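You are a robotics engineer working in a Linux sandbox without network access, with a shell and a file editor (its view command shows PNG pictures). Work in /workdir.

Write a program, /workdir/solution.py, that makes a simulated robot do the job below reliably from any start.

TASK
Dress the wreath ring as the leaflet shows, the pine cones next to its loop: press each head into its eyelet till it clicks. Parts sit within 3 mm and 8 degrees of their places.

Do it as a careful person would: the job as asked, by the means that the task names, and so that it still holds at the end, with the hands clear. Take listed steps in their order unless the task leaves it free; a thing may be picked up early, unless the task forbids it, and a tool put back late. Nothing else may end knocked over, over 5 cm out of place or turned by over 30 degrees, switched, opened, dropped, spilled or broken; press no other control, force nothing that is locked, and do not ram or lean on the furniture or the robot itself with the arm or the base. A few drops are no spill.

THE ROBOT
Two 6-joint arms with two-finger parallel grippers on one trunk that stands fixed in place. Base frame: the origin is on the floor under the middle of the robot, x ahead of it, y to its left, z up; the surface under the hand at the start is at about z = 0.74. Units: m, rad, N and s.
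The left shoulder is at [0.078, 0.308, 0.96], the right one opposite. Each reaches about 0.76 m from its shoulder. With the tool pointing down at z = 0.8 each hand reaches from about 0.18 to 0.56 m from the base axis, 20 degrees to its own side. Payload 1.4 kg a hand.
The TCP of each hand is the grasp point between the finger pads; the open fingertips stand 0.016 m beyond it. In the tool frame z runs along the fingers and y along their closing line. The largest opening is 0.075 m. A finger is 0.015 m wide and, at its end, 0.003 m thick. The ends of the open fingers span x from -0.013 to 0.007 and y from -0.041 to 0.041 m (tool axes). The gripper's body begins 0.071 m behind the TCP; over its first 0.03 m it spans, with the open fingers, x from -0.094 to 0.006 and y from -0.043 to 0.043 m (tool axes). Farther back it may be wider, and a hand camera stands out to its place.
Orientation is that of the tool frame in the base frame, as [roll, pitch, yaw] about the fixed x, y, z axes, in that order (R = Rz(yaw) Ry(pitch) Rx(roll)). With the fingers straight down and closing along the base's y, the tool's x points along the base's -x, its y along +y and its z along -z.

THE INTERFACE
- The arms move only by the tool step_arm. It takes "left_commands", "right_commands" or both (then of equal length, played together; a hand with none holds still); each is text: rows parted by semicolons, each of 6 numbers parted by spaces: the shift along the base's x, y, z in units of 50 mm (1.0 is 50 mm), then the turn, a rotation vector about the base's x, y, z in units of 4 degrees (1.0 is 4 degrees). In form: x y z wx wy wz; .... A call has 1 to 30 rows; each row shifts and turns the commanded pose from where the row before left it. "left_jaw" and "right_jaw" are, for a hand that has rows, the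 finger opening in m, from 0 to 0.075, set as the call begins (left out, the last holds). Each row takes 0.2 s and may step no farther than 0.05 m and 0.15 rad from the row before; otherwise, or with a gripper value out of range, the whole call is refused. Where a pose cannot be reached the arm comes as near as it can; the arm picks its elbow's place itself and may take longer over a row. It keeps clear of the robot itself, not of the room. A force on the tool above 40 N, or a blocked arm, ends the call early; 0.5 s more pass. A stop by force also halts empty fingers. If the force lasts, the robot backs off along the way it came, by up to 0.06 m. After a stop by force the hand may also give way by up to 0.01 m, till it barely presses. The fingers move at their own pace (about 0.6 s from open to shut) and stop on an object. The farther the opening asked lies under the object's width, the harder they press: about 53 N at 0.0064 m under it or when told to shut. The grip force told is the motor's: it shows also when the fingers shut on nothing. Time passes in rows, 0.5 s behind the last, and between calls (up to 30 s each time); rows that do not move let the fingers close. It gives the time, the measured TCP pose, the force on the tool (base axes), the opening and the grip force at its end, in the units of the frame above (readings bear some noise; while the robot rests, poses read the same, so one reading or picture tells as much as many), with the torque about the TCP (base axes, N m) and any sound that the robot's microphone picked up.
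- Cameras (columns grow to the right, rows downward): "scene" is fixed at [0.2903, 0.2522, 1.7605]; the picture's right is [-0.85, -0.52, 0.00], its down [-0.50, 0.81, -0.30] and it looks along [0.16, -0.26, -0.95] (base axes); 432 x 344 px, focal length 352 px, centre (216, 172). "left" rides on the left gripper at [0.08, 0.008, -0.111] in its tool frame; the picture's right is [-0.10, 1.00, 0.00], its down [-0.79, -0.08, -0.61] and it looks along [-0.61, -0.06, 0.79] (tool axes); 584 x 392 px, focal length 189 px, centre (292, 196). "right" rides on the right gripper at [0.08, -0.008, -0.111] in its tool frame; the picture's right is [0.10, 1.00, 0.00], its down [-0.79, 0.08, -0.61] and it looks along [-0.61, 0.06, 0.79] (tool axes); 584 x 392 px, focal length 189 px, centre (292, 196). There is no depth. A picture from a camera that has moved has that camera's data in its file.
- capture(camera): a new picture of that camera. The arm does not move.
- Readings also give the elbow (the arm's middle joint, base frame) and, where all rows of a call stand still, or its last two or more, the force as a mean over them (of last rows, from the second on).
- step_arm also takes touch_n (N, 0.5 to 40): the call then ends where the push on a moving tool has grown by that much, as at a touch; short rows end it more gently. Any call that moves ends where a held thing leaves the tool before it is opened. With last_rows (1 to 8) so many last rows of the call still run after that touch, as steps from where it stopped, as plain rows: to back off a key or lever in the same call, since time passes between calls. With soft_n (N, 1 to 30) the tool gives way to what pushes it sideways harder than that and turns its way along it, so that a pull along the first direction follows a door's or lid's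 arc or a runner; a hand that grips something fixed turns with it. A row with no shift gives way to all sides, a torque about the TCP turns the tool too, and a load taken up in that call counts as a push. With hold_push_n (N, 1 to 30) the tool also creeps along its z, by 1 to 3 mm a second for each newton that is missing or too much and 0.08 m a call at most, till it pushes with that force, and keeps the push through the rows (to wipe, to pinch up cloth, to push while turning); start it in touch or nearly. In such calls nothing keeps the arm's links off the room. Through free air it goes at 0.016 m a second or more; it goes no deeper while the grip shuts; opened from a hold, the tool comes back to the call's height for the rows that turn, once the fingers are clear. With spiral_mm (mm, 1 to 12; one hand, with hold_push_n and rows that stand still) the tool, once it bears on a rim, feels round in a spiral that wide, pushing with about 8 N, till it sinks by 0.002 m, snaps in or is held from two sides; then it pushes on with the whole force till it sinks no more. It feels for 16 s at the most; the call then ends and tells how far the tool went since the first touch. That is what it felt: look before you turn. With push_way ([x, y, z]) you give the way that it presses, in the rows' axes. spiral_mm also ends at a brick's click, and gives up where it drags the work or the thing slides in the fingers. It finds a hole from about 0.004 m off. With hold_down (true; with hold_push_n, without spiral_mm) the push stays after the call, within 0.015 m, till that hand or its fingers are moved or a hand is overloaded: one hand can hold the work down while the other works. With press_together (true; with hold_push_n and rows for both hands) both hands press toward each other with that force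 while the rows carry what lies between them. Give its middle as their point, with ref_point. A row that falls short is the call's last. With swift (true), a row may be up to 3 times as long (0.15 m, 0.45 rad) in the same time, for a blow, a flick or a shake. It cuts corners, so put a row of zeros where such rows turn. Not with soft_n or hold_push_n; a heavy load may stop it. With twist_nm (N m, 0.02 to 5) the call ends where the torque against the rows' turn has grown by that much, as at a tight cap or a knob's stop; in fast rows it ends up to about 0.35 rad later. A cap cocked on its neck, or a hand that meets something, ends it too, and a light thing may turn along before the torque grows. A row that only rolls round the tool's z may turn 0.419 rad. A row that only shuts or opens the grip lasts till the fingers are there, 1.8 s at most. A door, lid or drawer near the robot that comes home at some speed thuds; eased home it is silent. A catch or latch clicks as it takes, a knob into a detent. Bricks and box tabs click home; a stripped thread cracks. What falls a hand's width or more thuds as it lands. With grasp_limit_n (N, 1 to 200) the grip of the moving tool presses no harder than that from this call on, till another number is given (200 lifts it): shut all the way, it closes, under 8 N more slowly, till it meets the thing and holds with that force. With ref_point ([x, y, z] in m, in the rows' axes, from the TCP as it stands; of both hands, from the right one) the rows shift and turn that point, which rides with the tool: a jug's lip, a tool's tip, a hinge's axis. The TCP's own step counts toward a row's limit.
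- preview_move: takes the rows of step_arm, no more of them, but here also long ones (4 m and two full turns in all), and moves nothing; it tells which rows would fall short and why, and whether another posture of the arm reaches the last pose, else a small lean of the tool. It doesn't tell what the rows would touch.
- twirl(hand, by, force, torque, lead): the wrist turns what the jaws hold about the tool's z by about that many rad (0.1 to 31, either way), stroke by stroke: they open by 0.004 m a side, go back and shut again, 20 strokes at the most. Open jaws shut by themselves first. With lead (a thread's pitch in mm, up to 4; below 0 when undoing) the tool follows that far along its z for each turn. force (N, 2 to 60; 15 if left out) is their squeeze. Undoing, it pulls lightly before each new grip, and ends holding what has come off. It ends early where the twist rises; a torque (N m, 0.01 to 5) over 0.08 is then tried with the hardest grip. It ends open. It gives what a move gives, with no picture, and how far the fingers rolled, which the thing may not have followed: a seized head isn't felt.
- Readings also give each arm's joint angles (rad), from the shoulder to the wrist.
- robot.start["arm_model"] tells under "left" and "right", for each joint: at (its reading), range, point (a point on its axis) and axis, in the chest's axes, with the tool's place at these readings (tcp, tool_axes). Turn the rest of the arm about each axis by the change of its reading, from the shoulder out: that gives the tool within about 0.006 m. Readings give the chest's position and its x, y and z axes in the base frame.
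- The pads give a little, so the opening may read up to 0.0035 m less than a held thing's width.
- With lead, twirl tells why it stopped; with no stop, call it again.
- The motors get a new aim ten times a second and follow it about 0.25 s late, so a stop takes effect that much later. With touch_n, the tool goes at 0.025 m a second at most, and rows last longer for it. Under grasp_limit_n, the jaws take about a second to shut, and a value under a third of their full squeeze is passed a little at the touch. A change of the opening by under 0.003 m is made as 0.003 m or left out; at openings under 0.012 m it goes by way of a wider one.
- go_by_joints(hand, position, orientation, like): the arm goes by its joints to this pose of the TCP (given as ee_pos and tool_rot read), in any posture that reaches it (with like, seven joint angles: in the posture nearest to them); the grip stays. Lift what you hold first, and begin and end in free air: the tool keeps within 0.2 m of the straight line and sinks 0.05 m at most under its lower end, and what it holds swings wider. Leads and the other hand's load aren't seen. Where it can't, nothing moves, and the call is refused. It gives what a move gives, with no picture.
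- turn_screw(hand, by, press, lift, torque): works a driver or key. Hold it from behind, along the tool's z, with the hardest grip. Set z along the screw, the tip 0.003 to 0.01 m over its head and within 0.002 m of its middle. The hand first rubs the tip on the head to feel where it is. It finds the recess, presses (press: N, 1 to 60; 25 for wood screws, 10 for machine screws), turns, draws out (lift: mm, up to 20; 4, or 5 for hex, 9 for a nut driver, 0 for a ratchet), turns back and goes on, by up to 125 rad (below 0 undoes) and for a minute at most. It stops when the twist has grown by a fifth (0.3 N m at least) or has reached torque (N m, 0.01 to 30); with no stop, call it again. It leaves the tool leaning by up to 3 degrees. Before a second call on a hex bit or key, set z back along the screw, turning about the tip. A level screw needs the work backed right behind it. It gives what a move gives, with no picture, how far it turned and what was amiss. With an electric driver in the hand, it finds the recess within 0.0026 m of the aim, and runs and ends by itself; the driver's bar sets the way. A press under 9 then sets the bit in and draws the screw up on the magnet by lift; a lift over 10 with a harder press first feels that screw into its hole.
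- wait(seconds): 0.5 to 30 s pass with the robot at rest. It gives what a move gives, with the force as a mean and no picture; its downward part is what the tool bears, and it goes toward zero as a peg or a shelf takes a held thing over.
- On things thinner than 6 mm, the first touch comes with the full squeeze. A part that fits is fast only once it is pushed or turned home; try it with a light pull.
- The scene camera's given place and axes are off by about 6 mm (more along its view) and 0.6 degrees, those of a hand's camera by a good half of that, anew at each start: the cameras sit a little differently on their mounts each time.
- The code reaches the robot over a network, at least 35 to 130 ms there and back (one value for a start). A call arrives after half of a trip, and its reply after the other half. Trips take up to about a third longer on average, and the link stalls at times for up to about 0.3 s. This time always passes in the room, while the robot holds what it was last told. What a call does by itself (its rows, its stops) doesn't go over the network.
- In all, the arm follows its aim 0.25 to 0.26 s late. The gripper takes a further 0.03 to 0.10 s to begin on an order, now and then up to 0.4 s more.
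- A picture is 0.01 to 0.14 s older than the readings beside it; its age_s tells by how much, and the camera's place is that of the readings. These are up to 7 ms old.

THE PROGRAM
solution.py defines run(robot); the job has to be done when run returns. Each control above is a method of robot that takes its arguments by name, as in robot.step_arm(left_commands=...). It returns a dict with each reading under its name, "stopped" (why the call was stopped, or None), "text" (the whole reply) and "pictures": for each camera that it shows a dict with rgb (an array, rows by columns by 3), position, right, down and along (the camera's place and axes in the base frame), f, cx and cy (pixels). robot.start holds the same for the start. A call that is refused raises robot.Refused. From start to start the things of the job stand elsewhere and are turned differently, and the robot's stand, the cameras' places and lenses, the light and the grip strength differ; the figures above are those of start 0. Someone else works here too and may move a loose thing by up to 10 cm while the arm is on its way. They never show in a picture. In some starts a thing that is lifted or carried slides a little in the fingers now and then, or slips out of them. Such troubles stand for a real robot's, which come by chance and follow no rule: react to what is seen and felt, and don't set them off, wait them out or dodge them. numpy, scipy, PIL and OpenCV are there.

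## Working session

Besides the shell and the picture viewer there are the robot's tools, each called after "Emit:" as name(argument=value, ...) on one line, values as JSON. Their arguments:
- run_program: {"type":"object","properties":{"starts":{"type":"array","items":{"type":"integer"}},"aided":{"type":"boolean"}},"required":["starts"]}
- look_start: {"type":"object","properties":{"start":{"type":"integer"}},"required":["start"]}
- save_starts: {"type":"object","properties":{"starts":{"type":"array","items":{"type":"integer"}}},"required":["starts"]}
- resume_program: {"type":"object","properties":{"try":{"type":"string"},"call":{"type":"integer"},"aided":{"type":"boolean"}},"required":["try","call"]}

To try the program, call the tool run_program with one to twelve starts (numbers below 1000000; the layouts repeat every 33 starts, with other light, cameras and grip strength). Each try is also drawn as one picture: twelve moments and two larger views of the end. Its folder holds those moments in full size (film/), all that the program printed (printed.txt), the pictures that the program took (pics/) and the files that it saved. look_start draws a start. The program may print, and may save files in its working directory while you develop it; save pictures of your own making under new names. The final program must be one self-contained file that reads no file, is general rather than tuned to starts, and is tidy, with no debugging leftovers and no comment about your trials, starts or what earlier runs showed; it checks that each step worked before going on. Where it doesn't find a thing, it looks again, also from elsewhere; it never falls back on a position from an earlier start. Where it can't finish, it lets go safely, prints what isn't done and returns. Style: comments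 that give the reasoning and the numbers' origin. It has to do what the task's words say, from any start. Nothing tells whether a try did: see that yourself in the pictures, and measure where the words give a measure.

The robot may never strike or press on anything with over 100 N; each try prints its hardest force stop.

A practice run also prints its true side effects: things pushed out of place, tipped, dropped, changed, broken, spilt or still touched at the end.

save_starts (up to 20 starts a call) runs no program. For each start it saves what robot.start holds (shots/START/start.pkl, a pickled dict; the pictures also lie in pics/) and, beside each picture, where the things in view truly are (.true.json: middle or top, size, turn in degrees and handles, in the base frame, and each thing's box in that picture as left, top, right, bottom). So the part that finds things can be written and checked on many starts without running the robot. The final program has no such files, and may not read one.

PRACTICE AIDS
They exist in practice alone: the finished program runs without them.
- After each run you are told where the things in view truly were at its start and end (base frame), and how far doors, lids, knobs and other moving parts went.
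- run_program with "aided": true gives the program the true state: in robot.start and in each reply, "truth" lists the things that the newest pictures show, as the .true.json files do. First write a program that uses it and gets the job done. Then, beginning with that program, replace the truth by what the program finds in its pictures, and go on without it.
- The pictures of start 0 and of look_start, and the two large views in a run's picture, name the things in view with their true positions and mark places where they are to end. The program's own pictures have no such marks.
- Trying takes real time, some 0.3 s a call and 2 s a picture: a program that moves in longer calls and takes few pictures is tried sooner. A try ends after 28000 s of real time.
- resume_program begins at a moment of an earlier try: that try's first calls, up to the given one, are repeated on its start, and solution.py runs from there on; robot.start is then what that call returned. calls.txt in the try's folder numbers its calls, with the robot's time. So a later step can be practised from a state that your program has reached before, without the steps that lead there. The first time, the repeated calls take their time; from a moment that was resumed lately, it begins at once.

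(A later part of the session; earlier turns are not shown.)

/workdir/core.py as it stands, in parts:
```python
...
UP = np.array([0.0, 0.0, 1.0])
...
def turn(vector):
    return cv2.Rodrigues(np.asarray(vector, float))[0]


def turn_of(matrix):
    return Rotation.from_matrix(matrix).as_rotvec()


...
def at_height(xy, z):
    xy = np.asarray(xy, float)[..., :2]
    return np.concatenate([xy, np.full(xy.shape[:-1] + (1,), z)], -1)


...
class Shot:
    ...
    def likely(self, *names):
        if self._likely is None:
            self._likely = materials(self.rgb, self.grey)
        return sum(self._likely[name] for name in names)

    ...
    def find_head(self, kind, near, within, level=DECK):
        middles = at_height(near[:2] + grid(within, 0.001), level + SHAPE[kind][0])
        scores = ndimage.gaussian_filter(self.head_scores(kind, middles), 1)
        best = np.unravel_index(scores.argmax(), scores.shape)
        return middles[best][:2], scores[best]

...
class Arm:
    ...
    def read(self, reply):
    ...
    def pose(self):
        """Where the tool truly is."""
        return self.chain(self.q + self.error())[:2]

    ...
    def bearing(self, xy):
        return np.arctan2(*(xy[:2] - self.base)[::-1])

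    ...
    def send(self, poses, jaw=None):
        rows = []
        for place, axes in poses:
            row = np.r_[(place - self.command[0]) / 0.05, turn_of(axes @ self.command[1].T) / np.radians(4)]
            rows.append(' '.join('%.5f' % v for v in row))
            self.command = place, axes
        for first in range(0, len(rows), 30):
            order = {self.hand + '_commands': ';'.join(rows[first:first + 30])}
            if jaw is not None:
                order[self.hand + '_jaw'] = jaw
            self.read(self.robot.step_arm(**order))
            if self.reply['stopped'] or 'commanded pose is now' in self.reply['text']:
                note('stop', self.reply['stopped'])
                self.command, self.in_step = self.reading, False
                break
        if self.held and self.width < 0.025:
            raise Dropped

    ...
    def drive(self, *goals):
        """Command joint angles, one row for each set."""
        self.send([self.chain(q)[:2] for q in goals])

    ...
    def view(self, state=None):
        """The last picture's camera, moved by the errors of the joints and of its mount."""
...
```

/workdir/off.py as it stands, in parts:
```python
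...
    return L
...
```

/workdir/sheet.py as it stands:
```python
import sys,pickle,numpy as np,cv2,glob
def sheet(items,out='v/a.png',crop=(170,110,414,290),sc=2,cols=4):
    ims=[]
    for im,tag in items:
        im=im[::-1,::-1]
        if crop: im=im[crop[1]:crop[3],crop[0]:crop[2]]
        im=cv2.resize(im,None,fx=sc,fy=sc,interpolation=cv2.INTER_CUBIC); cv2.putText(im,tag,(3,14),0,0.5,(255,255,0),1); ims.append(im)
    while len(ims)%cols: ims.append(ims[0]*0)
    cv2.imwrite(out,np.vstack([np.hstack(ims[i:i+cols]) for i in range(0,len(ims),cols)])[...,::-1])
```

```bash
        place, axes = place + axes @ state[MOUNT][3:], axes @ turn(state[MOUNT][:3])
        for axis, pivot, angle in list(zip(joint_axes, pivots, self.error(state)))[::-1]:
            r = turn(axis * angle)
            place, axes = pivot + r @ (place - pivot), r @ axes
        return View(self.picture, place, axes)

    def look(self):
        for _ in range(4):
            self.picture = picture = self.robot.capture(camera=self.hand)['pictures'][self.hand]
            # The camera rides 0.080 m off the tool's axis and 0.111 m behind the TCP.
            mount = self.reading[1].T @ (picture['position'] - self.reading[0])
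            if np.linalg.norm(mount - [0.0803, 0.0078 * self.side, -0.1112]) < 0.0012:
                break
            note('moving', mount)
            self.read(self.robot.wait(seconds=0.5))      # the arm had not come to rest
        axes = nearest_rotation([picture['right'], picture['down'], picture['along']])
        self.as_read = (np.array(picture['position']), axes) + self.chain(self.q)[2:]
        # What was learnt about the posture's own errors fades as the posture changes.
        keep = 0.9 * np.exp(-np.linalg.norm(self.q - self.q_seen) / 0.5)
        self.q_seen = self.q
        self.state[LOCAL] *= keep
        self.cov[LOCAL] *= keep
        self.cov[:, LOCAL] *= keep
        self.cov[LOCAL, LOCAL] += np.diag((1 - keep ** 2) * LOCAL_SD ** 2)
        rgb, view = picture['rgb'].astype(np.float32), self.view()
        if self.grey is None:
            self.grey = table_colour(rgb, view)
        return Shot(rgb, view, self.unhidden(view, rgb.shape[:2]), self.grey)

    def unhidden(self, view, shape):
        """Mask without the wedge-shaped fingers, the gripper's body and a held head."""
        mask, (place, axes), w = np.ones(shape, np.float32), self.pose(), self.width / 2
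        finger = np.array([[0.005, w - 0.002, 0.018], [-0.008, w - 0.002, 0.019], [0.005, w + 0.006, 0.018],
                           [0.009, w - 0.002, -0.07], [0.009, w + 0.04, -0.045], [0.009, w + 0.04, -0.07],
                           [-0.06, w - 0.002, -0.07]])
        for mirror in (1, -1):
            view.paint(mask, place + finger * [1, mirror, 1] @ axes.T)
        mask[int(view.pixel(place + axes @ [-0.05, 0, -0.07])[1]):] = 0     # the picture is upside down
        if self.held:
            tip = place + axes @ self.tip
            view.paint(mask, head_body(self.held, tip + STEM * UP))
            view.paint(mask, tip + np.vstack([circle(0.0035), circle(0.0035, STEM)]))
        return mask

    def survey(self, target, heading):
        """Look at a spot from 0.35 m up, so that all round it lies below the fingertips."""
        self.rise()
        self.go(at_height(target[:2] - 0.14 * ahead(heading)[:2], 1.02), tool(heading, 0.38), 0.04)
        return self.look()

    # -- the filter
    def expect_ring(self, ring, spread, turn_spread):
        self.state[RING] = ring
        self.cov[RING], self.cov[:, RING] = 0, 0
        self.cov[RING, RING] = np.diag([spread, spread, turn_spread]) ** 2

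    def fit(self, numbers, pixels, noise, state, rounds):
        """Iterated Kalman update with eyelets seen at these pixels; outliers count less."""
        def misfit(x):
            return (self.view(x).pixel(eyelets(x[RING])[numbers]) - pixels).ravel() / noise
        prior = np.linalg.inv(self.cov)
        for i in range(rounds):
            e = misfit(state)
            jac = np.array([misfit(state + d) - e for d in 1e-6 * np.eye(len(state))]).T / 1e-6
            weight = 1 / np.sqrt(1 + (e / 2) ** 2) if i else np.ones(len(e))
            information = prior + jac.T @ (jac * weight[:, None])
            state = state - np.linalg.solve(information, prior @ (state - self.state) + jac.T @ (weight * e))
        return state, np.linalg.inv(information), (state - self.state) @ prior @ (state - self.state)

    def see_ring(self, shot, seated, within):
        """Update the ring and the calibration; gives the eyelets seen, none if they do not fit."""
        holes = eyelets(self.state[RING])
        for k in seated:
            shot.view.paint(shot.clear, head_body(PATTERN[k], holes[k]))
        free = np.array([k for k in range(11) if k not in seated])
        pixels, scores = shot.eyelet_candidates(self.state[RING])
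        best, best_value = None, 0
        for i in range(min(5, len(pixels))):
            # Pair one spot with its nearest eyelet and let the others follow.
            gaps = np.linalg.norm(holes[free] - shot.view.on_level(pixels[i], DECK), axis=1)
            if gaps.min() > within:
                continue
            state, numbers, spots = self.state, free[[gaps.argmin()]], [i]
            for tolerance in (0.012, 0.009, 0.006, 0.004):
                state, _, surprise = self.fit(numbers, pixels[spots], 0.5, state, 2)
                gaps = np.linalg.norm(self.view(state).on_level(pixels, DECK)[:, None]
                                      - eyelets(state[RING])[free], axis=2)
                close = gaps.min(0) < tolerance
                numbers, spots = free[close], gaps.argmin(0)[close]
                if not close.any():
                    break
            value = np.minimum(scores[spots], 0.1).sum() - 0.002 * surprise
            if value > best_value:
                best, best_value = (state, numbers), value
            if len(numbers) >= min(len(free), 6):
                break
        if best is None:
            note('ring: no match')
            return []
        state, numbers = best
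        view, holes = self.view(state), eyelets(state[RING])
        # Only eyelets seen at over 20 degrees, with the whole rim in view, are measured.
        plain = [k for k in free if sample(shot.clear, view.pixel(holes[k] + circle(0.007))).min() > 0.5
                 and unit(view.place - holes[k])[2] > 0.34]
        seen = {k: shot.eyelet_pixel(view, holes[k]) for k in plain if k in numbers}
        seen = {int(k): pixel for k, pixel in seen.items() if pixel is not None}
        if not seen or len(seen) < 0.55 * len(plain):
            note('ring: too few', list(seen), plain)
            return []
        state, cov, surprise = self.fit(list(seen), np.array(list(seen.values())), 0.25, state, 4)
        note('ring', len(seen), len(plain), round(surprise), state[RING])
        if surprise > 60:
            return []
        self.state, self.cov = state, cov
        return list(seen)


# ---------------------------------------------------------------- the job
class Job:
    def __init__(self, robot):
        self.arms = [Arm(robot, 'left'), Arm(robot, 'right')]
        self.ring = np.array([0.52, 0.0, 0.0])     # only where the first look goes
        self.seated = []
        self.heads = {}                            # for each arm, (kind, place) on its board
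        self.active = None

    def use(self, arm):
        """One arm works at a time; the other waits at its side."""
        if self.active not in (None, arm):
            self.active.park()
        self.active = arm

    # -- the ring
    def see_ring(self, arm, shot, within):
        seen = arm.see_ring(shot, self.seated, within)
        if seen:
            self.ring = arm.state[RING].copy()
        return seen

    def find_ring(self, arm):
        """Search from above, from several sides if need be."""
        for swing in (-0.3, 0.0, -0.6, 0.4, -0.3, 0.7):
            shot = arm.survey(self.ring, arm.bearing(self.ring) + swing * arm.side)
            ring, place_score, turn_score = shot.find_ring(self.ring, self.seated)
            note('find_ring', ring, place_score, turn_score)
            if place_score > 0.45:
                self.ring = ring
                if turn_score > 0.15:
                    arm.expect_ring(ring, 0.03, 0.1)
                    return
        raise GiveUp('the ring was not found')

    def calibrate(self, arm):
        """Views of the eyelets in differing postures give the offsets of joints and camera."""
        self.find_ring(arm)
        # Heading, tilt, height and distance short of the ring's centre.
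        for heading, tilt, z, back in ((0.5, 0.4, 0.94, 0.09), (1.1, 0.5, 0.87, 0.05), (0.1, 0.6, 0.85, 0.08),
                                       (0.6, 0.2, 0.86, 0.12), (0.55, TILT, 0.83, 0.06)):
            for _ in range(3):
                way = -heading * arm.side
                arm.go(at_height(arm.state[RING], z) - back * ahead(way), tool(way, tilt))
                if len(self.see_ring(arm, arm.look(), 0.04)) >= 3:
                    break
                self.find_ring(arm)

    def tow(self, arm, goal):
        """Draw the ring nearer with the shut fingers inside it."""
        arm.rise()
        way = at_height(unit(goal - self.ring[:2]), 0)
        centre = at_height(self.ring, TABLE + 0.009)
        axes = tool(arm.bearing(centre), 0.35 if arm.distance(centre) < 0.58 else 0.55)
        start = centre + 0.015 * way - axes @ [0, 0, 0.016]
        arm.go(at_height(start, TRAVEL), axes, jaw=0.0)
        arm.go(start, axes, 0.02)
        # The fingertips meet the inner wall 0.059 m from the centre.
        arm.go(start + at_height(goal - self.ring[:2], 0) + 0.044 * way, axes, 0.008)
        arm.go(arm.pose()[0] - 0.015 * way, axes)
        arm.rise()
        self.ring = np.r_[goal, self.ring[2]]

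    def bring_within_reach(self, tasks):
        """Tow the ring if an eyelet of these (arm, eyelet) pairs is too far for its arm."""
        def excess(shift):
            return max(arm.distance(eyelets(self.ring)[k, :2] + shift) for arm, k in tasks) - GRIP_BACK - REACH
        for _ in range(3):
            if excess(0) < 0:
                return
            shifts = sorted(grid(0.2, 0.005).reshape(-1, 2), key=np.linalg.norm)
            goal = self.ring[:2] + next(shift for shift in shifts if excess(shift) < -0.015)
            arm = min(self.arms, key=lambda a: a.distance(self.ring) - 0.03 * (a is self.active))
            self.use(arm)
            note('tow', self.ring, goal)
            self.tow(arm, goal)
            self.find_ring(arm)

    # -- picking
    def survey_board(self, arm, swing=0.0):
        """List the heads on this arm's side."""
        known = [xy for _, xy in self.heads.get(arm, [])]
        middle = np.mean(known, 0) if known else np.array([0.52, 0.26 * arm.side])
        shot = arm.survey(middle, arm.bearing(middle) + swing)
        found = [(score, kind, xy) for kind in STEPS for xy, score in shot.find_heads(kind, middle, 0.24)]
        heads = []
        for score, kind, xy in sorted(found, key=lambda f: -f[0]):
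            on_wood = shot.mean(shot.likely('wood'), at_height(xy, DECK)[None] + circle(0.033)[None])[0]
            if (on_wood > 0.25 and xy[1] * arm.side > 0 and np.linalg.norm(xy - self.ring[:2]) > 0.14
                    and all(np.linalg.norm(xy - other) > 0.04 for _, other in heads)):
                heads.append((kind, xy))
                note('head', kind, xy, round(score, 2), round(on_wood, 2))
            else:
                note('no head', kind, xy, round(score, 2), round(on_wood, 2))
        self.heads[arm] = heads

    def grip_pose(self, arm, xy):
        heading = arm.bearing(xy)
        place = at_height(xy, GRIP_HEIGHT) - GRIP_BACK * ahead(heading)
        # Beyond the easy reach, each further centimetre takes 0.04 rad more lean.
        return place, tool(heading, TILT + np.clip(4 * (arm.distance(place) - REACH - 0.01), 0, 0.2))

    def try_pick(self, arm, kind, xy):
        """Take the head expected at xy; False if it is not there, or not any more."""
        arm.rise()
        place, axes = self.grip_pose(arm, xy)
        back = max(arm.distance(place) - REACH + 0.01, 0.01) * ahead(arm.bearing(xy))
        arm.go(at_height(place, TRAVEL) - back, axes, jaw=0.068)
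        xy, score = arm.look().find_head(kind, xy, 0.025)
        note('high', xy, score)
        if score < 0.25:
            return False
        place, axes = self.grip_pose(arm, xy)
        arm.go(place + 0.035 * UP, axes)
        arm.go(place, axes, 0.012)
        if np.linalg.norm(arm.pose()[0] - place) > 0.0025 and arm.in_step:
            arm.go(place, axes)
        # The board may have been shifted while the hand came down.
        seen, score = arm.look().find_head(kind, xy, 0.025)
        note('at', (seen - xy) * 1e3, score, (arm.pose()[0] - place) * 1e3)
        if score < 0.25 or np.linalg.norm(seen - xy) > 0.012 or np.linalg.norm(arm.pose()[0] - place) > 0.008:
            return False
        arm.jaws(0.0)
        if not 0.032 < arm.width < 0.054:
            arm.jaws(0.068)
            return False
        place, axes = arm.pose()
        arm.held, arm.tip, arm.upright = kind, axes.T @ (at_height(xy, DECK - STEM) - place), axes.T @ UP
        arm.go(place + 0.03 * UP, axes, 0.008)
        self.gauge(arm)
        return True

    def pick(self, arm, kind):
        for swing in (0.0, 0.0, 0.4, -0.4, 0.0, 0.0):
            places = [xy for k, xy in self.heads[arm] if k == kind]
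            if places:
                xy = min(places, key=arm.distance)
                if self.try_pick(arm, kind, xy):
                    self.heads[arm] = [head for head in self.heads[arm] if head[1] is not xy]
                    return
            self.survey_board(arm, swing)
        raise GiveUp('no %s could be picked' % kind)

    def gauge(self, arm):
        """Measure the stem's end: it lies where its sight line meets its known level."""
        shot = arm.look()
        tip = arm.point(arm.tip)[0]
        pixel, score = shot.find_stem(tip, 16)
        place, axes = arm.pose()
        sight, up = shot.view.ray(pixel), axes @ arm.upright
        end = shot.view.place + sight * ((tip - shot.view.place) @ up) / (sight @ up)
        note('stem', pixel, round(score, 2), (end - tip) * 1e3)
        if score > 0.3:
            arm.tip = axes.T @ (end - place)
        return score > 0.3

    # -- placing
    def heading_for(self, arm, k):
        """A heading that keeps the fingers off the neighbours and the eyelet in sight."""
        holes = eyelets(self.ring)

        def cost(heading):
            total = ((heading - arm.bearing(holes[k])) / 0.6) ** 2
            for n in self.seated:
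                forward, side, _ = turn(-heading * UP) @ (holes[n] - holes[k])
                # At the heads' rims an opened finger spans these stretches ahead and aside.
                gap = np.hypot(forward - np.clip(forward, -0.02, 0.005),
                               abs(side) - np.clip(abs(side), 0.024, 0.042)) - 0.024
                total += (max(0.004 - gap, 0) / 0.002) ** 2
                if -0.07 < forward < 0:
                    total += (max(0.029 - abs(side), 0) / 0.006) ** 2
            return total
        return min(arm.bearing(holes[k]) + np.arange(-0.9, 0.91, 0.05), key=cost)

    def carry(self, arm, tip_place, heading, step=0.03):
        """Bring the stem's end to a place, the stem upright."""
        axes = tool(heading, 0) @ np.diag([-1.0, 1.0, -1.0]) @ np.array(
            [np.cross([0, 1, 0], arm.upright) / np.hypot(*arm.upright[::2]),
             unit(np.array([0, 1, 0]) - arm.upright[1] * arm.upright), arm.upright])
        arm.go(tip_place - axes @ arm.tip, axes, step)

    def line_up(self, arm, target):
        """Aim with the wrist alone, whose jerks move the stem by under a millimetre.

        The last stretch is made by the shoulder alone: the other joints then stick, so the
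        stem follows a known arc however the shoulder jerks.
        """
        for _ in range(6):
            tip, motion = arm.point(arm.tip)
            arc = motion[:, SHOULDER] / motion[2, SHOULDER]
            miss = (target - tip + arc * (tip[2] - target[2]))[:2]
            if np.linalg.norm(miss) < 0.0006:
                break
            effect = (motion - np.outer(arc, motion[2]))[:2, WRIST]
            change = np.zeros(6)
            change[WRIST] = np.linalg.solve(effect, miss)
            change[WRIST] *= np.linalg.norm(effect, axis=0) * abs(change[WRIST]) > 0.0004
            arm.drive(arm.q + change + FRICTION * np.sign(change))
        note('aim', _, miss * 1e3, (tip[2] - DECK) * 1e3)

    def depth(self, arm):
        return DECK - arm.point(arm.tip)[0][2]

    def land(self, arm):
        """Lower the stem with a few newtons at most; True if it sinks into a hole."""
        for depth in (0.006, 0.012):
            tip, motion = arm.point(arm.tip)
            change = np.zeros(6)
            change[SHOULDER] = (DECK - depth - tip[2]) / motion[2, SHOULDER]
            change += FRICTION * np.sign(change)
            arm.drive(*[arm.q + change * t for t in (0.5, 0.8, 1)])
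            note('land', self.depth(arm) * 1e3)
            if self.depth(arm) > 0.0045:
                return True
        return False

    def press(self, arm):
        """Push straight down till the stem snaps home.

        The joints are springs of very unequal stiffness, so a plain downward command would
        lean the head over.  Each joint is wound up by its own share of the force instead.
        """
        for force in (14, 18, 22, 26, 30, 34):
            wind = arm.point(arm.tip)[1].T @ (-force * UP) / STIFFNESS
            arm.drive(*[arm.q + wind * t for t in (1 / 3, 2 / 3, 1, 1, 2 / 3, 1 / 3, 0)])
            note('press', force, arm.snapped, self.depth(arm) * 1e3)
            if arm.snapped:
                return True
        return False

    def place(self, arm, k):
        arm.snapped = False
        for attempt in range(8):
            arm.rise()
            heading = self.heading_for(arm, k)
            # Through the ring's middle the stem is seen against the bare table.
            self.carry(arm, at_height(self.ring, 0.83) - 0.11 * ahead(heading), heading)
            self.gauge(arm)
            self.carry(arm, eyelets(self.ring)[k] + 0.07 * UP - 0.01 * ahead(heading), heading)
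            arm.expect_ring(self.ring, 0.008, 0.04)
            if k not in self.see_ring(arm, arm.look(), 0.022):
                self.find_ring(arm)
                continue
            self.carry(arm, eyelets(self.ring)[k] + 0.013 * UP + 0.003 * ahead(heading), heading, 0.02)
            if not self.see_ring(arm, arm.look(), 0.006):
                note('hover: not seen')
            hole = eyelets(self.ring)[k]
            self.line_up(arm, hole)
            if self.land(arm):
                place, axes = arm.pose()
                arm.go(hole - 0.012 * UP - axes @ arm.tip, axes, 0.004)
                if self.press(arm):
                    self.seated.append(k)
                    arm.held = None
                    arm.jaws(arm.width + 0.012)
                    arm.rise()
                    return
            else:
                # It stands on the ring, which tells the level of its end.
                arm.look()
                arm.tip = arm.tip + arm.upright * (self.depth(arm) - 0.001)
        raise GiveUp('the %s did not snap in' % PATTERN[k])

    def tasks(self):
        """(arm, eyelet) for all that is left: heads on the left go to the eyelets on the left."""
        tasks = []
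        for kind in STEPS:
            holes = sorted((k for k in range(11) if PATTERN[k] == kind and k not in self.seated),
                           key=lambda k: -eyelets(self.ring)[k, 1])
            arms = [arm for arm in self.arms for head, _ in self.heads[arm] if head == kind]
            tasks += sorted(zip(arms, holes), key=lambda task: task[0] is not self.active)
        return tasks

    def work(self):
        for arm in self.arms:
            arm.park()
        for arm in self.arms:
            self.use(arm)
            self.calibrate(arm)
            self.survey_board(arm)
        while self.tasks():
            self.bring_within_reach(self.tasks())
            arm, k = self.tasks()[0]
            self.use(arm)
            note('TASK', arm.hand, k, PATTERN[k])
            try:
                self.pick(arm, PATTERN[k])
                self.place(arm, k)
            except Dropped:
                note('DROPPED')
                arm.held = None
                arm.survey(arm.pose()[0], arm.bearing(arm.pose()[0]))
                raise GiveUp('dropped')


def run(robot):
    job = Job(robot)
    try:
        job.work()
    except GiveUp as trouble:
        print('Stopped:', trouble)
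    for arm in job.arms:
        arm.park()
    missing = [PATTERN[k] for k in range(11) if k not in job.seated]
    print('Not pressed in: ' + ', '.join(missing) if missing else 'All eleven heads have snapped in.')
E
cat > devwrap.py <<'E'

import pickle as _pk, traceback as _tb, sys as _sys
np.set_printoptions(suppress=True, linewidth=170, precision=4)
_LOG=[]; _T=[0]; _F=open('notes.txt','w'); _J=[None]
def note(*w):
    w=[np.round(x,4 if np.abs(x).max()<0.9 else 1) if isinstance(x,(np.ndarray,float,np.floating)) else x for x in w]
    print('%5.1f #%d'%(_T[0],len(_LOG)-1),*w,file=_F,flush=True)
_look=Arm.look; _read=Arm.read; _run=run; _init=Job.__init__
def read(self,reply):
    _read(self,reply); _T[0]=reply['time']
    if reply.get('heard') or 'heard:' in reply['text']: note('HEARD',[l for l in reply['text'].split('\n') if 'heard' in l])
class _R:
    def __init__(s,r): s.r=r; s.start=r.start; s.Refused=r.Refused; s.truth=None; s.n=0
    def __getattr__(s,k):
        def f(**a):
            s.n+=1; r=getattr(s.r,k)(**a)
            if k=='capture': s.truth=r.get('truth')
            return r
        return f
def look(self):
    shot=_look(self); fr=_sys._getframe(1); p=dict(self.picture); p['rgb']=cv2.imencode('.png',p['rgb'])[1]
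    st={k:(v.copy() if isinstance(v,np.ndarray) else v) for k,v in self.__dict__.items() if k not in('robot','picture','reply')}
    _LOG.append(dict(tag=fr.f_code.co_name,t=_T[0],call=self.robot.n,arm=st,pic=p,truth=self.robot.truth,seated=list(_J[0].seated),ring=_J[0].ring.copy()))
    return shot
def init(self,robot): _J[0]=self; _init(self,robot)
Arm.look=look; Arm.read=read; Job.__init__=init
def run(robot):
    try: _run(_R(robot))
    except Exception: note(_tb.format_exc()); print(_tb.format_exc()[-300:])
    finally: _pk.dump(_LOG,open('log.pkl','wb'))
E
cat > mk.sh <<'E'
cd /workdir; cat core.py devwrap.py > solution.py; python3 -c "import ast;ast.parse(open('solution.py').read())"
E
cat > off.py <<'E'
import pickle,glob,numpy as np,cv2,core
from core import *
from sheet import sheet
np.set_printoptions(suppress=True, linewidth=170, precision=4)
def load(run):
    L=pickle.load(open(glob.glob(f'/workdir/runs/{run}*/log.pkl')[0],'rb'))
    return L
def rgb(l): return cv2.imdecode(l['pic']['rgb'],1)
def restore(l):
    a=Arm.__new__(Arm); a.__dict__.update({k:(v.copy() if isinstance(v,np.ndarray) else v) for k,v in l['arm'].items()}); a.picture=dict(l['pic']); v=a.view(); im=rgb(l).astype(np.float32)
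    return a,Shot(im,v,a.unhidden(v,im.shape[:2]),a.grey)
def show(L,I,crop=None,sc=1,cols=3): sheet([(rgb(L[i]),'%d %s'%(i,L[i]['tag'])) for i in I],crop=crop,sc=sc,cols=cols)
E
sh mk.sh
```

```text
(no output)
```

Emit:
run_program(starts=[2], aided=true)

```text
start 2: the program ran to its end; ended at 102 s after 79 calls; force stops 0; side effects: wr cone is still touched; picture: runs/014_start2/film.png
truly, at the start (base frame, m): wreath ring middle [0.567, 0.012, 0.753], turned -87.0 degrees; cream rose middle [0.601, 0.249, 0.766], turned 42.0 degrees; teal succulent middle [0.501, 0.293, 0.765], turned -69.0 degrees; red berry cluster middle [0.4, -0.277, 0.766], turned 173.0 degrees; cream rose middle [0.395, -0.201, 0.766], turned 136.0 degrees; teal succulent middle [0.478, -0.272, 0.765], turned -113.0 degrees; pine cone middle [0.528, 0.221, 0.77], turned -32.0 degrees; pine cone middle [0.551, -0.191, 0.77], turned -76.0 degrees; teal succulent middle [0.674, 0.276, 0.765], turned 116.0 degrees; cream rose middle [0.473, -0.196, 0.766], turned -150.0 degrees; red berry cluster middle [0.647, 0.347, 0.766], turned 79.0 degrees; teal succulent middle [0.574, 0.32, 0.765], turned 5.0 degrees; small leaf ring middle [0.488, 0.487, 0.751], turned -44.0 degrees; drilled board middle [0.476, -0.234, 0.749], turned -86.0 degrees; medium petal ring middle [0.49, 0.624, 0.754], turned 25.0 degrees; drilled board middle [0.587, 0.284, 0.749], turned -69.0 degrees
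truly, at the end (base frame, m): wreath ring middle [0.515, -0.006, 0.753], turned -88.0 degrees; cream rose middle [0.601, 0.249, 0.766], turned 42.0 degrees; teal succulent middle [0.501, 0.293, 0.765], turned -69.0 degrees; red berry cluster middle [0.4, -0.277, 0.766], turned 173.0 degrees; cream rose middle [0.395, -0.201, 0.766], turned 136.0 degrees; teal succulent middle [0.478, -0.272, 0.765], turned -113.0 degrees; pine cone middle [0.528, 0.221, 0.77], turned -32.0 degrees; pine cone middle [0.599, -0.031, 0.772], turned -61.0 degrees; teal succulent middle [0.674, 0.276, 0.765], turned 116.0 degrees; cream rose middle [0.473, -0.196, 0.766], turned -150.0 degrees; red berry cluster middle [0.647, 0.347, 0.766], turned 79.0 degrees; teal succulent middle [0.574, 0.32, 0.765], turned 5.0 degrees; drilled board middle [0.475, -0.234, 0.749], turned -86.0 degrees; wreath leaflet middle [0.845, -0.011, 0.873], turned -90.0 degrees; small leaf ring middle [0.488, 0.487, 0.751], turned -44.0 degrees; drilled board middle [0.587, 0.284, 0.749], turned -69.0 degrees
r(s.r,k)(**a)
              ~~~~~~~~~~~~~~^^^^^
    return self._answer()
           ~~~~~~~~~~~~^^
Refused: row 1 steps farther than a row can; nothing moved
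```

```bash
cd /workdir && cut -c1-200 runs/014_start2/notes.txt | head -90
```

```text
  7.3 #0 find_ring [ 0.5685 -0.0065  0.0698] 0.9 0.4196
  9.2 #1 ring 11 11 4 [0.538  0.0076 0.0719]
 11.6 #2 ring 10 10 5 [0.5414 0.0093 0.0513]
 14.2 #3 ring 11 11 5 [0.5412 0.0072 0.059 ]
 16.5 #4 ring 7 7 1 [0.5412 0.007  0.0567]
 18.2 #5 ring 9 9 1 [0.5411 0.0069 0.0545]
 21.8 #6 head berries [0.64  0.344] 0.78 0.59
 21.8 #6 head succulent [0.668 0.272] 0.73 0.34
 21.8 #6 no head rose [0.664 0.028] 0.69 0.01
 21.8 #6 head succulent [0.488 0.288] 0.69 0.56
 21.8 #6 head cone [0.516 0.216] 0.62 0.58
 21.8 #6 head succulent [0.568 0.316] 0.62 0.72
 21.8 #6 head rose [0.592 0.244] 0.45 0.53
 21.8 #6 no head succulent [0.648 0.072] 0.43 0.0
 21.8 #6 no head succulent [0.436 0.096] 0.4 0.0
 21.8 #6 no head succulent [0.54 0.14] 0.39 0.0
 21.8 #6 no head succulent [0.576 0.072] 0.39 0.0
 21.8 #6 no head succulent [0.48  0.136] 0.36 0.0
 21.8 #6 no head succulent [0.404 0.032] 0.35 0.0
 21.8 #6 no head succulent [0.468 0.452] 0.32 0.0
 21.8 #6 no head succulent [0.596 0.112] 0.31 0.0
 21.8 #6 no head succulent [0.456 0.032] 0.25 0.0
 27.0 #7 find_ring [0.5726 0.0464 0.1745] 0.8025 0.5745
 29.7 #8 ring 10 11 5 [0.5418 0.0166 0.1461]
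 31.7 #9 ring 10 10 8 [0.5431 0.0073 0.0543]
 34.3 #10 ring 11 11 4 [0.5414 0.0084 0.0479]
 36.4 #11 ring 7 7 4 [0.5416 0.0087 0.0447]
 38.0 #12 ring 9 9 2 [0.5408 0.0088 0.0453]
 41.8 #13 head berries [ 0.384 -0.28 ] 0.89 0.77
 41.8 #13 head succulent [ 0.464 -0.276] 0.73 0.67
 41.8 #13 head cone [ 0.536 -0.196] 0.65 0.64
 41.8 #13 head rose [ 0.38  -0.204] 0.55 0.67
 41.8 #13 head rose [ 0.46 -0.2 ] 0.49 0.67
 41.8 #13 no head succulent [ 0.564 -0.124] 0.36 0.0
 41.8 #13 no head succulent [ 0.572 -0.064] 0.36 0.0
 41.8 #13 no head succulent [ 0.636 -0.06 ] 0.33 0.0
 41.8 #13 no head succulent [ 0.408 -0.02 ] 0.32 0.0
 41.8 #13 no head succulent [ 0.416 -0.064] 0.32 0.0
 41.8 #13 no head succulent [ 0.464 -0.116] 0.3 0.0
 41.8 #13 no head succulent [ 0.476 -0.056] 0.27 0.0
 41.8 #13 tow [0.5408 0.0088 0.0453] [ 0.4858 -0.0012]
 57.6 #14 find_ring [ 0.5013 -0.0042  0.1047] 0.9 0.798
 57.6 #14 tow [ 0.5013 -0.0042  0.1047] [ 0.4863 -0.0142]
 68.2 #15 find_ring [ 0.4918 -0.0137  0.1047] 0.9 0.5066
 68.2 #15 TASK right 10 cone
 70.7 #16 high [ 0.533 -0.199] 0.7056
 73.0 #17 at [-13.  -4.] 0.6477 [-1.8 -0.7 -1.2]
 77.0 #18 head berries [ 0.3848 -0.2832] 0.82 0.6
 77.0 #18 head cone [ 0.5328 -0.1992] 0.66 0.58
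 77.0 #18 head succulent [ 0.4648 -0.2792] 0.65 0.56
 77.0 #18 head rose [ 0.3848 -0.2072] 0.47 0.63
 77.0 #18 head rose [ 0.4608 -0.2032] 0.4 0.55
 77.0 #18 no head succulent [0.5248 0.0048] 0.38 0.0
 77.0 #18 no head succulent [ 0.5768 -0.0832] 0.37 0.0
 77.0 #18 no head succulent [ 0.5208 -0.0832] 0.36 0.0
 77.0 #18 no head succulent [ 0.3488 -0.0232] 0.36 0.0
 77.0 #18 no head succulent [ 0.4848 -0.1472] 0.35 0.1
 77.0 #18 no head succulent [ 0.3648 -0.0752] 0.34 0.0
 77.0 #18 no head succulent [ 0.4128 -0.1352] 0.32 0.01
 77.0 #18 no head succulent [0.4208 0.0088] 0.3 0.0
 77.0 #18 no head succulent [ 0.4208 -0.0712] 0.26 0.0
 80.9 #19 high [ 0.5348 -0.1982] 0.6762
 84.2 #20 at [-4.  0.] 0.6365 [ 1.  -0.5  2.1]
 87.8 #21 stem [294.5 153.3] 0.82 [6.1 2.1 0. ]
 91.1 #22 stem [294.4 151.6] 0.78 [-1.9 -1.5  0. ]
 93.2 #23 ring 5 5 5 [ 0.489  -0.0092  0.0328]
 94.9 #24 ring 5 5 0 [ 0.4888 -0.0093  0.0321]
 96.2 #24 aim 1 [ 0.377  -0.2684] 13.4
 97.3 #24 land 5.1
100.4 #24 press 14 False 10.4
102.4 #24 press 18 False 10.3
102.4 #24 Traceback (most recent call last):
  File "solution.py", line 932, in run
    try: _run(_R(robot))
         ~~~~^^^^^^^^^^^
  File "solution.py", line 898, in run
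    job.work()
    ~~~~~~~~^^
  File "solution.py", line 887, in work
    self.place(arm, k)
    ~~~~~~~~~~^^^^^^^^
  File "solution.py", line 851, in place
    if self.press(arm):
       ~~~~~~~~~~^^^^^
  File "solution.py", line 824, in press
    arm.drive(*[arm.q + wind * t for t in (1 / 3, 2 / 3, 1, 1, 2 / 3, 1 / 3, 0)])
    ~~~~~~~~~^^^^^^^^^^^^^^^^^^^^^^^^^^^^^^^^^^^^^^^^^^^^^^^^^^^^^^^^^^^^^^^^^^^^
  File "solution.py", line 460, in drive
    self.send([self.chain(q)[:2] for q in goals])
    ~~~~~~~~~^^^^^^^^^^^^^^^^^^^^^^^^^^^^^^^^^^^^
```

```bash
cd /workdir && python3 - <<'E'
s=open('core.py').read()
old=s[s.index("        for place, axes in poses:\n            row = np.r_"):s.index("        for first in range(0, len(rows), 30):")]
new="""        for place, axes in poses:
            shift, swing = place - self.command[0], turn_of(axes @ self.command[1].T)
            parts = int(max(np.linalg.norm(shift) / 0.049, np.linalg.norm(swing) / 0.145)) + 1   # a row's limits
            rows += [' '.join('%.5f' % v for v in np.r_[shift / 0.05, swing / np.radians(4)] / parts)] * parts
            self.command = place, axes
"""
s=s.replace(old,new)
s=s.replace("""            arm.drive(*[arm.q + wind * t for t in (1 / 3, 2 / 3, 1, 1, 2 / 3, 1 / 3, 0)])
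""","""            ramp = np.linspace(0, 1, int(force / 5.5) + 2)
            arm.drive(*[arm.q + wind * t for t in np.r_[ramp[1:], 1, ramp[::-1]]])
""")
s=s.replace("""        if score < 0.25 or np.linalg.norm(seen - xy) > 0.012 or""","""        # Seen this flat, the distance ahead is far less certain than that to the side.
        off = turn(-arm.bearing(xy) * UP) @ at_height(seen - xy, 0)
        if score < 0.25 or abs(off[0]) > 0.018 or abs(off[1]) > 0.008 or""")
open('core.py','w').write(s)
E
sh mk.sh; cat > t.py <<'E'
from off import *
import col
L=load('014'); it=[]
for i in (0,14,17,20):
    a,s=restore(L[i]); s.likely('wood'); P=np.array(list(s._likely.values()))
    C=np.array([(128,128,128),(40,40,40),(230,170,90),(110,50,0),(255,255,200),(0,110,160),(255,0,0),(120,220,220),(100,150,60),(0,255,0)],float)
    it+=[(rgb(L[i]),str(i)),((np.tensordot(P,C,(0,0))*(0.3+0.7*s.clear[...,None])).astype(np.uint8),'')]
sheet(it,crop=(122,150,462,392),sc=1.25,cols=4)
E
python3 t.py
```

```text
(no output)
```

View /workdir/v/a.png

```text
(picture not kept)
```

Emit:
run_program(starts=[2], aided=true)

```text
start 2: the program ran to its end; ended at 191 s after 156 calls; force stops 1, the hardest at 40 N; side effects: none; picture: runs/015_start2/film.png
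truly, at the start (base frame, m): wreath ring middle [0.567, 0.012, 0.753], turned -87.0 degrees; cream rose middle [0.601, 0.249, 0.766], turned 42.0 degrees; teal succulent middle [0.501, 0.293, 0.765], turned -69.0 degrees; red berry cluster middle [0.4, -0.277, 0.766], turned 173.0 degrees; cream rose middle [0.395, -0.201, 0.766], turned 136.0 degrees; teal succulent middle [0.478, -0.272, 0.765], turned -113.0 degrees; pine cone middle [0.528, 0.221, 0.77], turned -32.0 degrees; pine cone middle [0.551, -0.191, 0.77], turned -76.0 degrees; teal succulent middle [0.674, 0.276, 0.765], turned 116.0 degrees; cream rose middle [0.473, -0.196, 0.766], turned -150.0 degrees; red berry cluster middle [0.647, 0.347, 0.766], turned 79.0 degrees; teal succulent middle [0.574, 0.32, 0.765], turned 5.0 degrees; small leaf ring middle [0.488, 0.487, 0.751], turned -44.0 degrees; drilled board middle [0.476, -0.234, 0.749], turned -86.0 degrees; medium petal ring middle [0.49, 0.624, 0.754], turned 25.0 degrees; drilled board middle [0.587, 0.284, 0.749], turned -69.0 degrees
truly, at the end (base frame, m): wreath ring middle [0.518, -0.013, 0.753], turned -92.0 degrees; cream rose middle [0.618, 0.244, 0.766], turned 43.0 degrees; teal succulent middle [0.573, 0.063, 0.765], turned -95.0 degrees; red berry cluster middle [0.4, -0.277, 0.766], turned 172.0 degrees; cream rose middle [0.395, -0.201, 0.766], turned 135.0 degrees; teal succulent middle [0.478, -0.272, 0.765], turned -114.0 degrees; pine cone middle [0.602, 0.014, 0.77], turned -62.0 degrees; pine cone middle [0.6, -0.043, 0.77], turned -64.0 degrees; teal succulent middle [0.69, 0.274, 0.765], turned 117.0 degrees; cream rose middle [0.473, -0.196, 0.766], turned -151.0 degrees; red berry cluster middle [0.661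, 0.343, 0.766], turned 80.0 degrees; teal succulent middle [0.589, 0.315, 0.765], turned 7.0 degrees; drilled board middle [0.476, -0.234, 0.749], turned -87.0 degrees; square post middle [0.514, -0.482, 0.751], turned -90.0 degrees; small leaf ring middle [0.488, 0.487, 0.751], turned -44.0 degrees; square post middle [0.514, -0.54, 0.751], turned -90.0 degrees
Stopped: dropped
Not pressed in: succulent, rose, berries, succulent, rose, succulent, berries, rose, succulent
```

```bash
cd /workdir && grep -v "head " runs/015_start2/notes.txt | cut -c1-130 | tail -n +14 | head -150
```

```text
 57.0 #14 find_ring [ 0.5062 -0.0057  0.1396] 0.9 0.6775
 57.0 #14 tow [ 0.5062 -0.0057  0.1396] [ 0.4862 -0.0157]
 62.4 #14 stop stopped in row 2 (right hand): the force on the tool passed its limit at 40 N (the readings are from after the stop
 67.7 #15 find_ring [ 0.5017 -0.0037  0.1047] 0.9 0.7753
 67.7 #15 tow [ 0.5017 -0.0037  0.1047] [ 0.4867 -0.0137]
 78.8 #16 find_ring [ 0.4872 -0.0087  0.0349] 0.9 0.7496
 78.8 #16 TASK right 10 cone
 81.4 #17 high [ 0.534 -0.198] 0.6842
 84.5 #18 at [-2.  1.] 0.6415 [-0.5764 -0.5143 -0.3477]
 87.9 #19 stem [293.4 158.2] 0.85 [ 9.8  2.7 -0. ]
 91.4 #20 stem [293.2 156.9] 0.74 [-1.8 -0.9 -0. ]
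 93.5 #21 ring 6 6 1 [ 0.4883 -0.0083  0.0255]
 95.0 #22 ring 5 5 1 [ 0.4882 -0.0079  0.0255]
 99.9 #22 aim 5 [-0.8033  0.1842] 6.1
101.1 #22 land 2.7
102.4 #22 land 10.3
105.8 #22 press 14 False 12.2
108.4 #22 HEARD ['heard: snap']
108.4 #22 press 18 True 13.4
114.8 #22 TASK left 0 cone
117.0 #23 high [0.512 0.217] 0.6298
120.1 #24 at [-11.   4.] 0.5712 [-3.5 -0.9 -2.5]
123.5 #25 stem [288.  161.2] 0.9 [ 7.7 -2.9 -0. ]
126.8 #26 stem [287.8 160.6] 0.75 [-1.9  0.7  0. ]
129.0 #27 ring 5 5 1 [ 0.4872 -0.0118  0.0265]
130.7 #28 ring 5 5 1 [ 0.4868 -0.0115  0.0271]
135.7 #28 aim 5 [1.2 0.7] 20.7
136.9 #28 land 3.3
138.1 #28 land 10.8
141.5 #28 HEARD ['heard: snap']
141.5 #28 press 14 True 14.0
145.5 #28 TASK left 1 succulent
148.2 #29 high [0.487 0.287] 0.772
151.5 #30 at [1. 1.] 0.6503 [-2.  -2.8 -0.8]
162.0 #32 high [0.5032 0.2828] 0.7537
165.1 #33 at [ 0. -1.] 0.6711 [ 2.  -3.7  2.7]
168.6 #34 stem [286.3 149.4] 0.85 [ 3.8 -2.8 -0.1]
172.5 #35 stem [286.2 148.7] 0.73 [-0.6007  0.1826 -0.0013]
174.4 #36 ring 5 5 0 [ 0.4877 -0.0119  0.0156]
176.2 #37 ring 5 5 1 [ 0.4875 -0.0117  0.0167]
181.2 #37 aim 5 [0.9 0.9] 15.9
182.4 #37 land 2.0
184.0 #37 HEARD ['heard: snap']
184.0 #37 stop stopped in row 3 (left hand): the held thing left the tool; the commanded pose is now the measured one
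184.0 #37 DROPPED
```

```bash
cd /workdir && cat > t.py <<'E'
from off import *
L=load('015')
for i in (13,14,15,16): print(i,[(u['centre'],u['yaw']) for u in L[i]['truth'] if u['name']=='wreath ring'])
for i in range(17,39):
    a,s=restore(L[i]); p=a.pose()[0]; T=[u for u in L[i]['truth'] if u['name'] in('pine cone','teal succulent')]
    u=min(T,key=lambda u:np.linalg.norm(u['centre']-p)); print(i,L[i]['tag'],p,u['centre'],u['tilt'],a.width)
show(L,[18,19,24,25,30,33,34,35,36,37],crop=(222,160,372,290),sc=2.2,cols=5)
E
python3 t.py
```

```text
13 [([0.567, 0.012, 0.753], -87.0)]
14 [([0.529, 0.004, 0.753], -87.0)]
15 [([0.529, 0.004, 0.753], -87.0)]
16 [([0.514, -0.007, 0.753], -88.0)]
17 try_pick [ 0.5169 -0.202   0.8592] [0.551, -0.191, 0.77] 0 0.0684
18 try_pick [ 0.5256 -0.2002  0.7807] [0.551, -0.191, 0.77] 0 0.0684
19 gauge [ 0.5257 -0.2     0.8104] [0.552, -0.193, 0.799] 3 0.0402
20 gauge [ 0.3725 -0.0684  0.8673] [0.396, -0.06, 0.856] 2 0.0402
21 place [ 0.5613 -0.0449  0.8652] [0.585, -0.035, 0.856] 3 0.0402
22 place [ 0.5737 -0.0437  0.8041] [0.598, -0.034, 0.794] 2 0.0402
23 try_pick [0.4979 0.2213 0.8654] [0.528, 0.221, 0.77] 0 0.0681
24 try_pick [0.5006 0.2176 0.7785] [0.528, 0.221, 0.77] 0 0.0681
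25 gauge [0.5001 0.2178 0.8092] [0.526, 0.218, 0.801] 3 0.039
26 gauge [0.3784 0.0596 0.8637] [0.401, 0.052, 0.855] 3 0.039
27 place [0.5609 0.0334 0.8623] [0.585, 0.029, 0.855] 3 0.039
28 place [0.5705 0.0297 0.8005] [0.594, 0.024, 0.792] 3 0.039
29 try_pick [0.471  0.2833 0.8663] [0.501, 0.292, 0.765] 0 0.0684
30 try_pick [0.477  0.2845 0.7802] [0.501, 0.292, 0.765] 0 0.0684
31 survey [0.4472 0.2933 1.0262] [0.518, 0.286, 0.765] 0 0.0681
32 try_pick [0.4812 0.2843 0.861 ] [0.518, 0.286, 0.765] 0 0.0681
33 try_pick [0.4972 0.2794 0.7837] [0.518, 0.286, 0.765] 0 0.0681
34 gauge [0.4965 0.2808 0.8146] [0.515, 0.284, 0.794] 1 0.0441
35 gauge [0.3778 0.038  0.8748] [0.395, 0.036, 0.854] 1 0.0441
36 place [0.5329 0.0711 0.8667] [0.552, 0.072, 0.847] 1 0.0441
37 place [0.5447 0.0681 0.8078] [0.563, 0.068, 0.788] 2 0.0441
38 survey [0.4162 0.1308 1.0151] [0.573, 0.063, 0.765] 0 0.0
```

View /workdir/v/a.png

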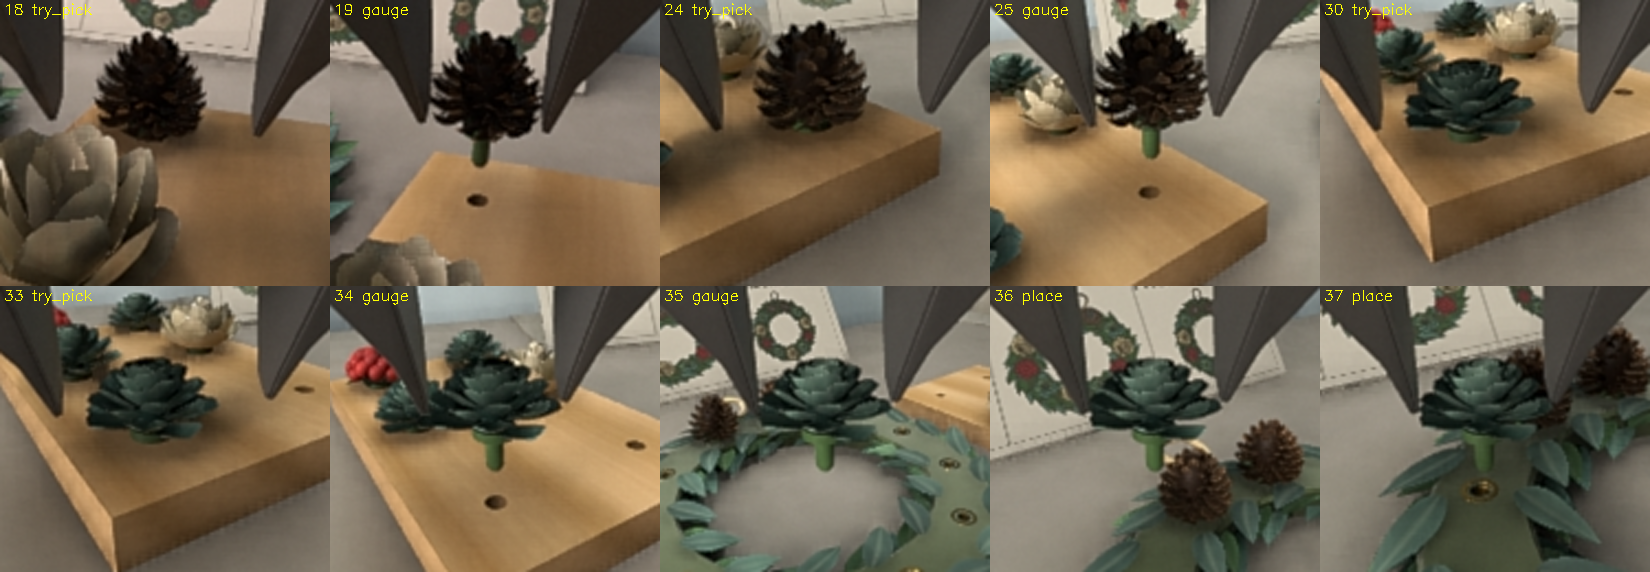

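```bash
cd /workdir && awk '$2>44 && $2<80' runs/015_start2/calls.txt | tr '\n' ';'; cat > t.py <<'E'
from off import *
import core
L=load('015')
# frame: truth -> arm frame by the ring (shift only, plus turn about the base)
KN={'pine cone':'cone','teal succulent':'succulent','cream rose':'rose','red berry cluster':'berries'}
for i,l in enumerate(L):
    if l['tag']!='try_pick' and i not in(6,13,31): continue
    a,s=restore(l)
    if a.pose()[0][2]<0.84: continue
    o=[]
    for u in l['truth']:
        if u['name'] in KN and u['centre'][1]*a.side>0.15:
            c=np.array(u['centre']); d=c-s.view.place; el=np.degrees(np.arcsin(-d[2]/np.linalg.norm(d)))
            xy,sc=s.find_head(KN[u['name']],c-[0.009,0.004,0],0.02)
            if el>35: o.append('%s el%d %s %.2f'%(KN[u['name']][:4],el,((xy-c[:2])*1e3).round(),sc))
    print(i,a.hand,' | '.join(o))
E
python3 t.py
```

```text
36 46.9 s step_arm;37 49.5 s step_arm;38 52.6 s step_arm;39 53.6 s step_arm;40 55.4 s step_arm;41 57.0 s step_arm;42 57.0 s capture;43 59.7 s step_arm;44 61.5 s step_arm;45 62.4 s step_arm;46 63.2 s step_arm;47 65.2 s step_arm;48 66.0 s go_by_joints;49 67.7 s step_arm;50 67.8 s capture;51 70.3 s step_arm;52 72.1 s step_arm;53 74.3 s step_arm;54 75.2 s step_arm;55 77.2 s step_arm;56 78.8 s step_arm;57 78.9 s capture;6 left rose el43 [-10.  -5.] 0.45 | succ el53 [-14.  -5.] 0.69 | cone el49 [-13.  -5.] 0.62 | succ el38 [-7. -5.] 0.68 | berr el39 [-9. -3.] 0.77 | succ el46 [-8. -4.] 0.61
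13 right berr el66 [-15.  -3.] 0.89 | rose el63 [-13.  -3.] 0.56 | succ el56 [-17.  -5.] 0.74 | cone el46 [-16.  -7.] 0.64 | rose el54 [-12.  -4.] 0.49
17 right berr el73 [-29. -24.] 0.00 | rose el75 [-29. -24.] 0.00 | succ el56 [-7. -2.] 0.45 | cone el38 [-17.  -7.] 0.68 | rose el56 [-12.  -5.] 0.67
23 left succ el48 [-14.  -7.] 0.86 | cone el42 [-16.  -4.] 0.63
29 left succ el43 [-14.  -5.] 0.77
31 left rose el48 [-10.  -1.] 0.51 | succ el60 [-13.  -2.] 0.76 | succ el42 [-9. -2.] 0.73 | berr el44 [-11.  -1.] 0.81 | succ el52 [-10.  -2.] 0.67
32 left succ el41 [-15.  -4.] 0.75
```

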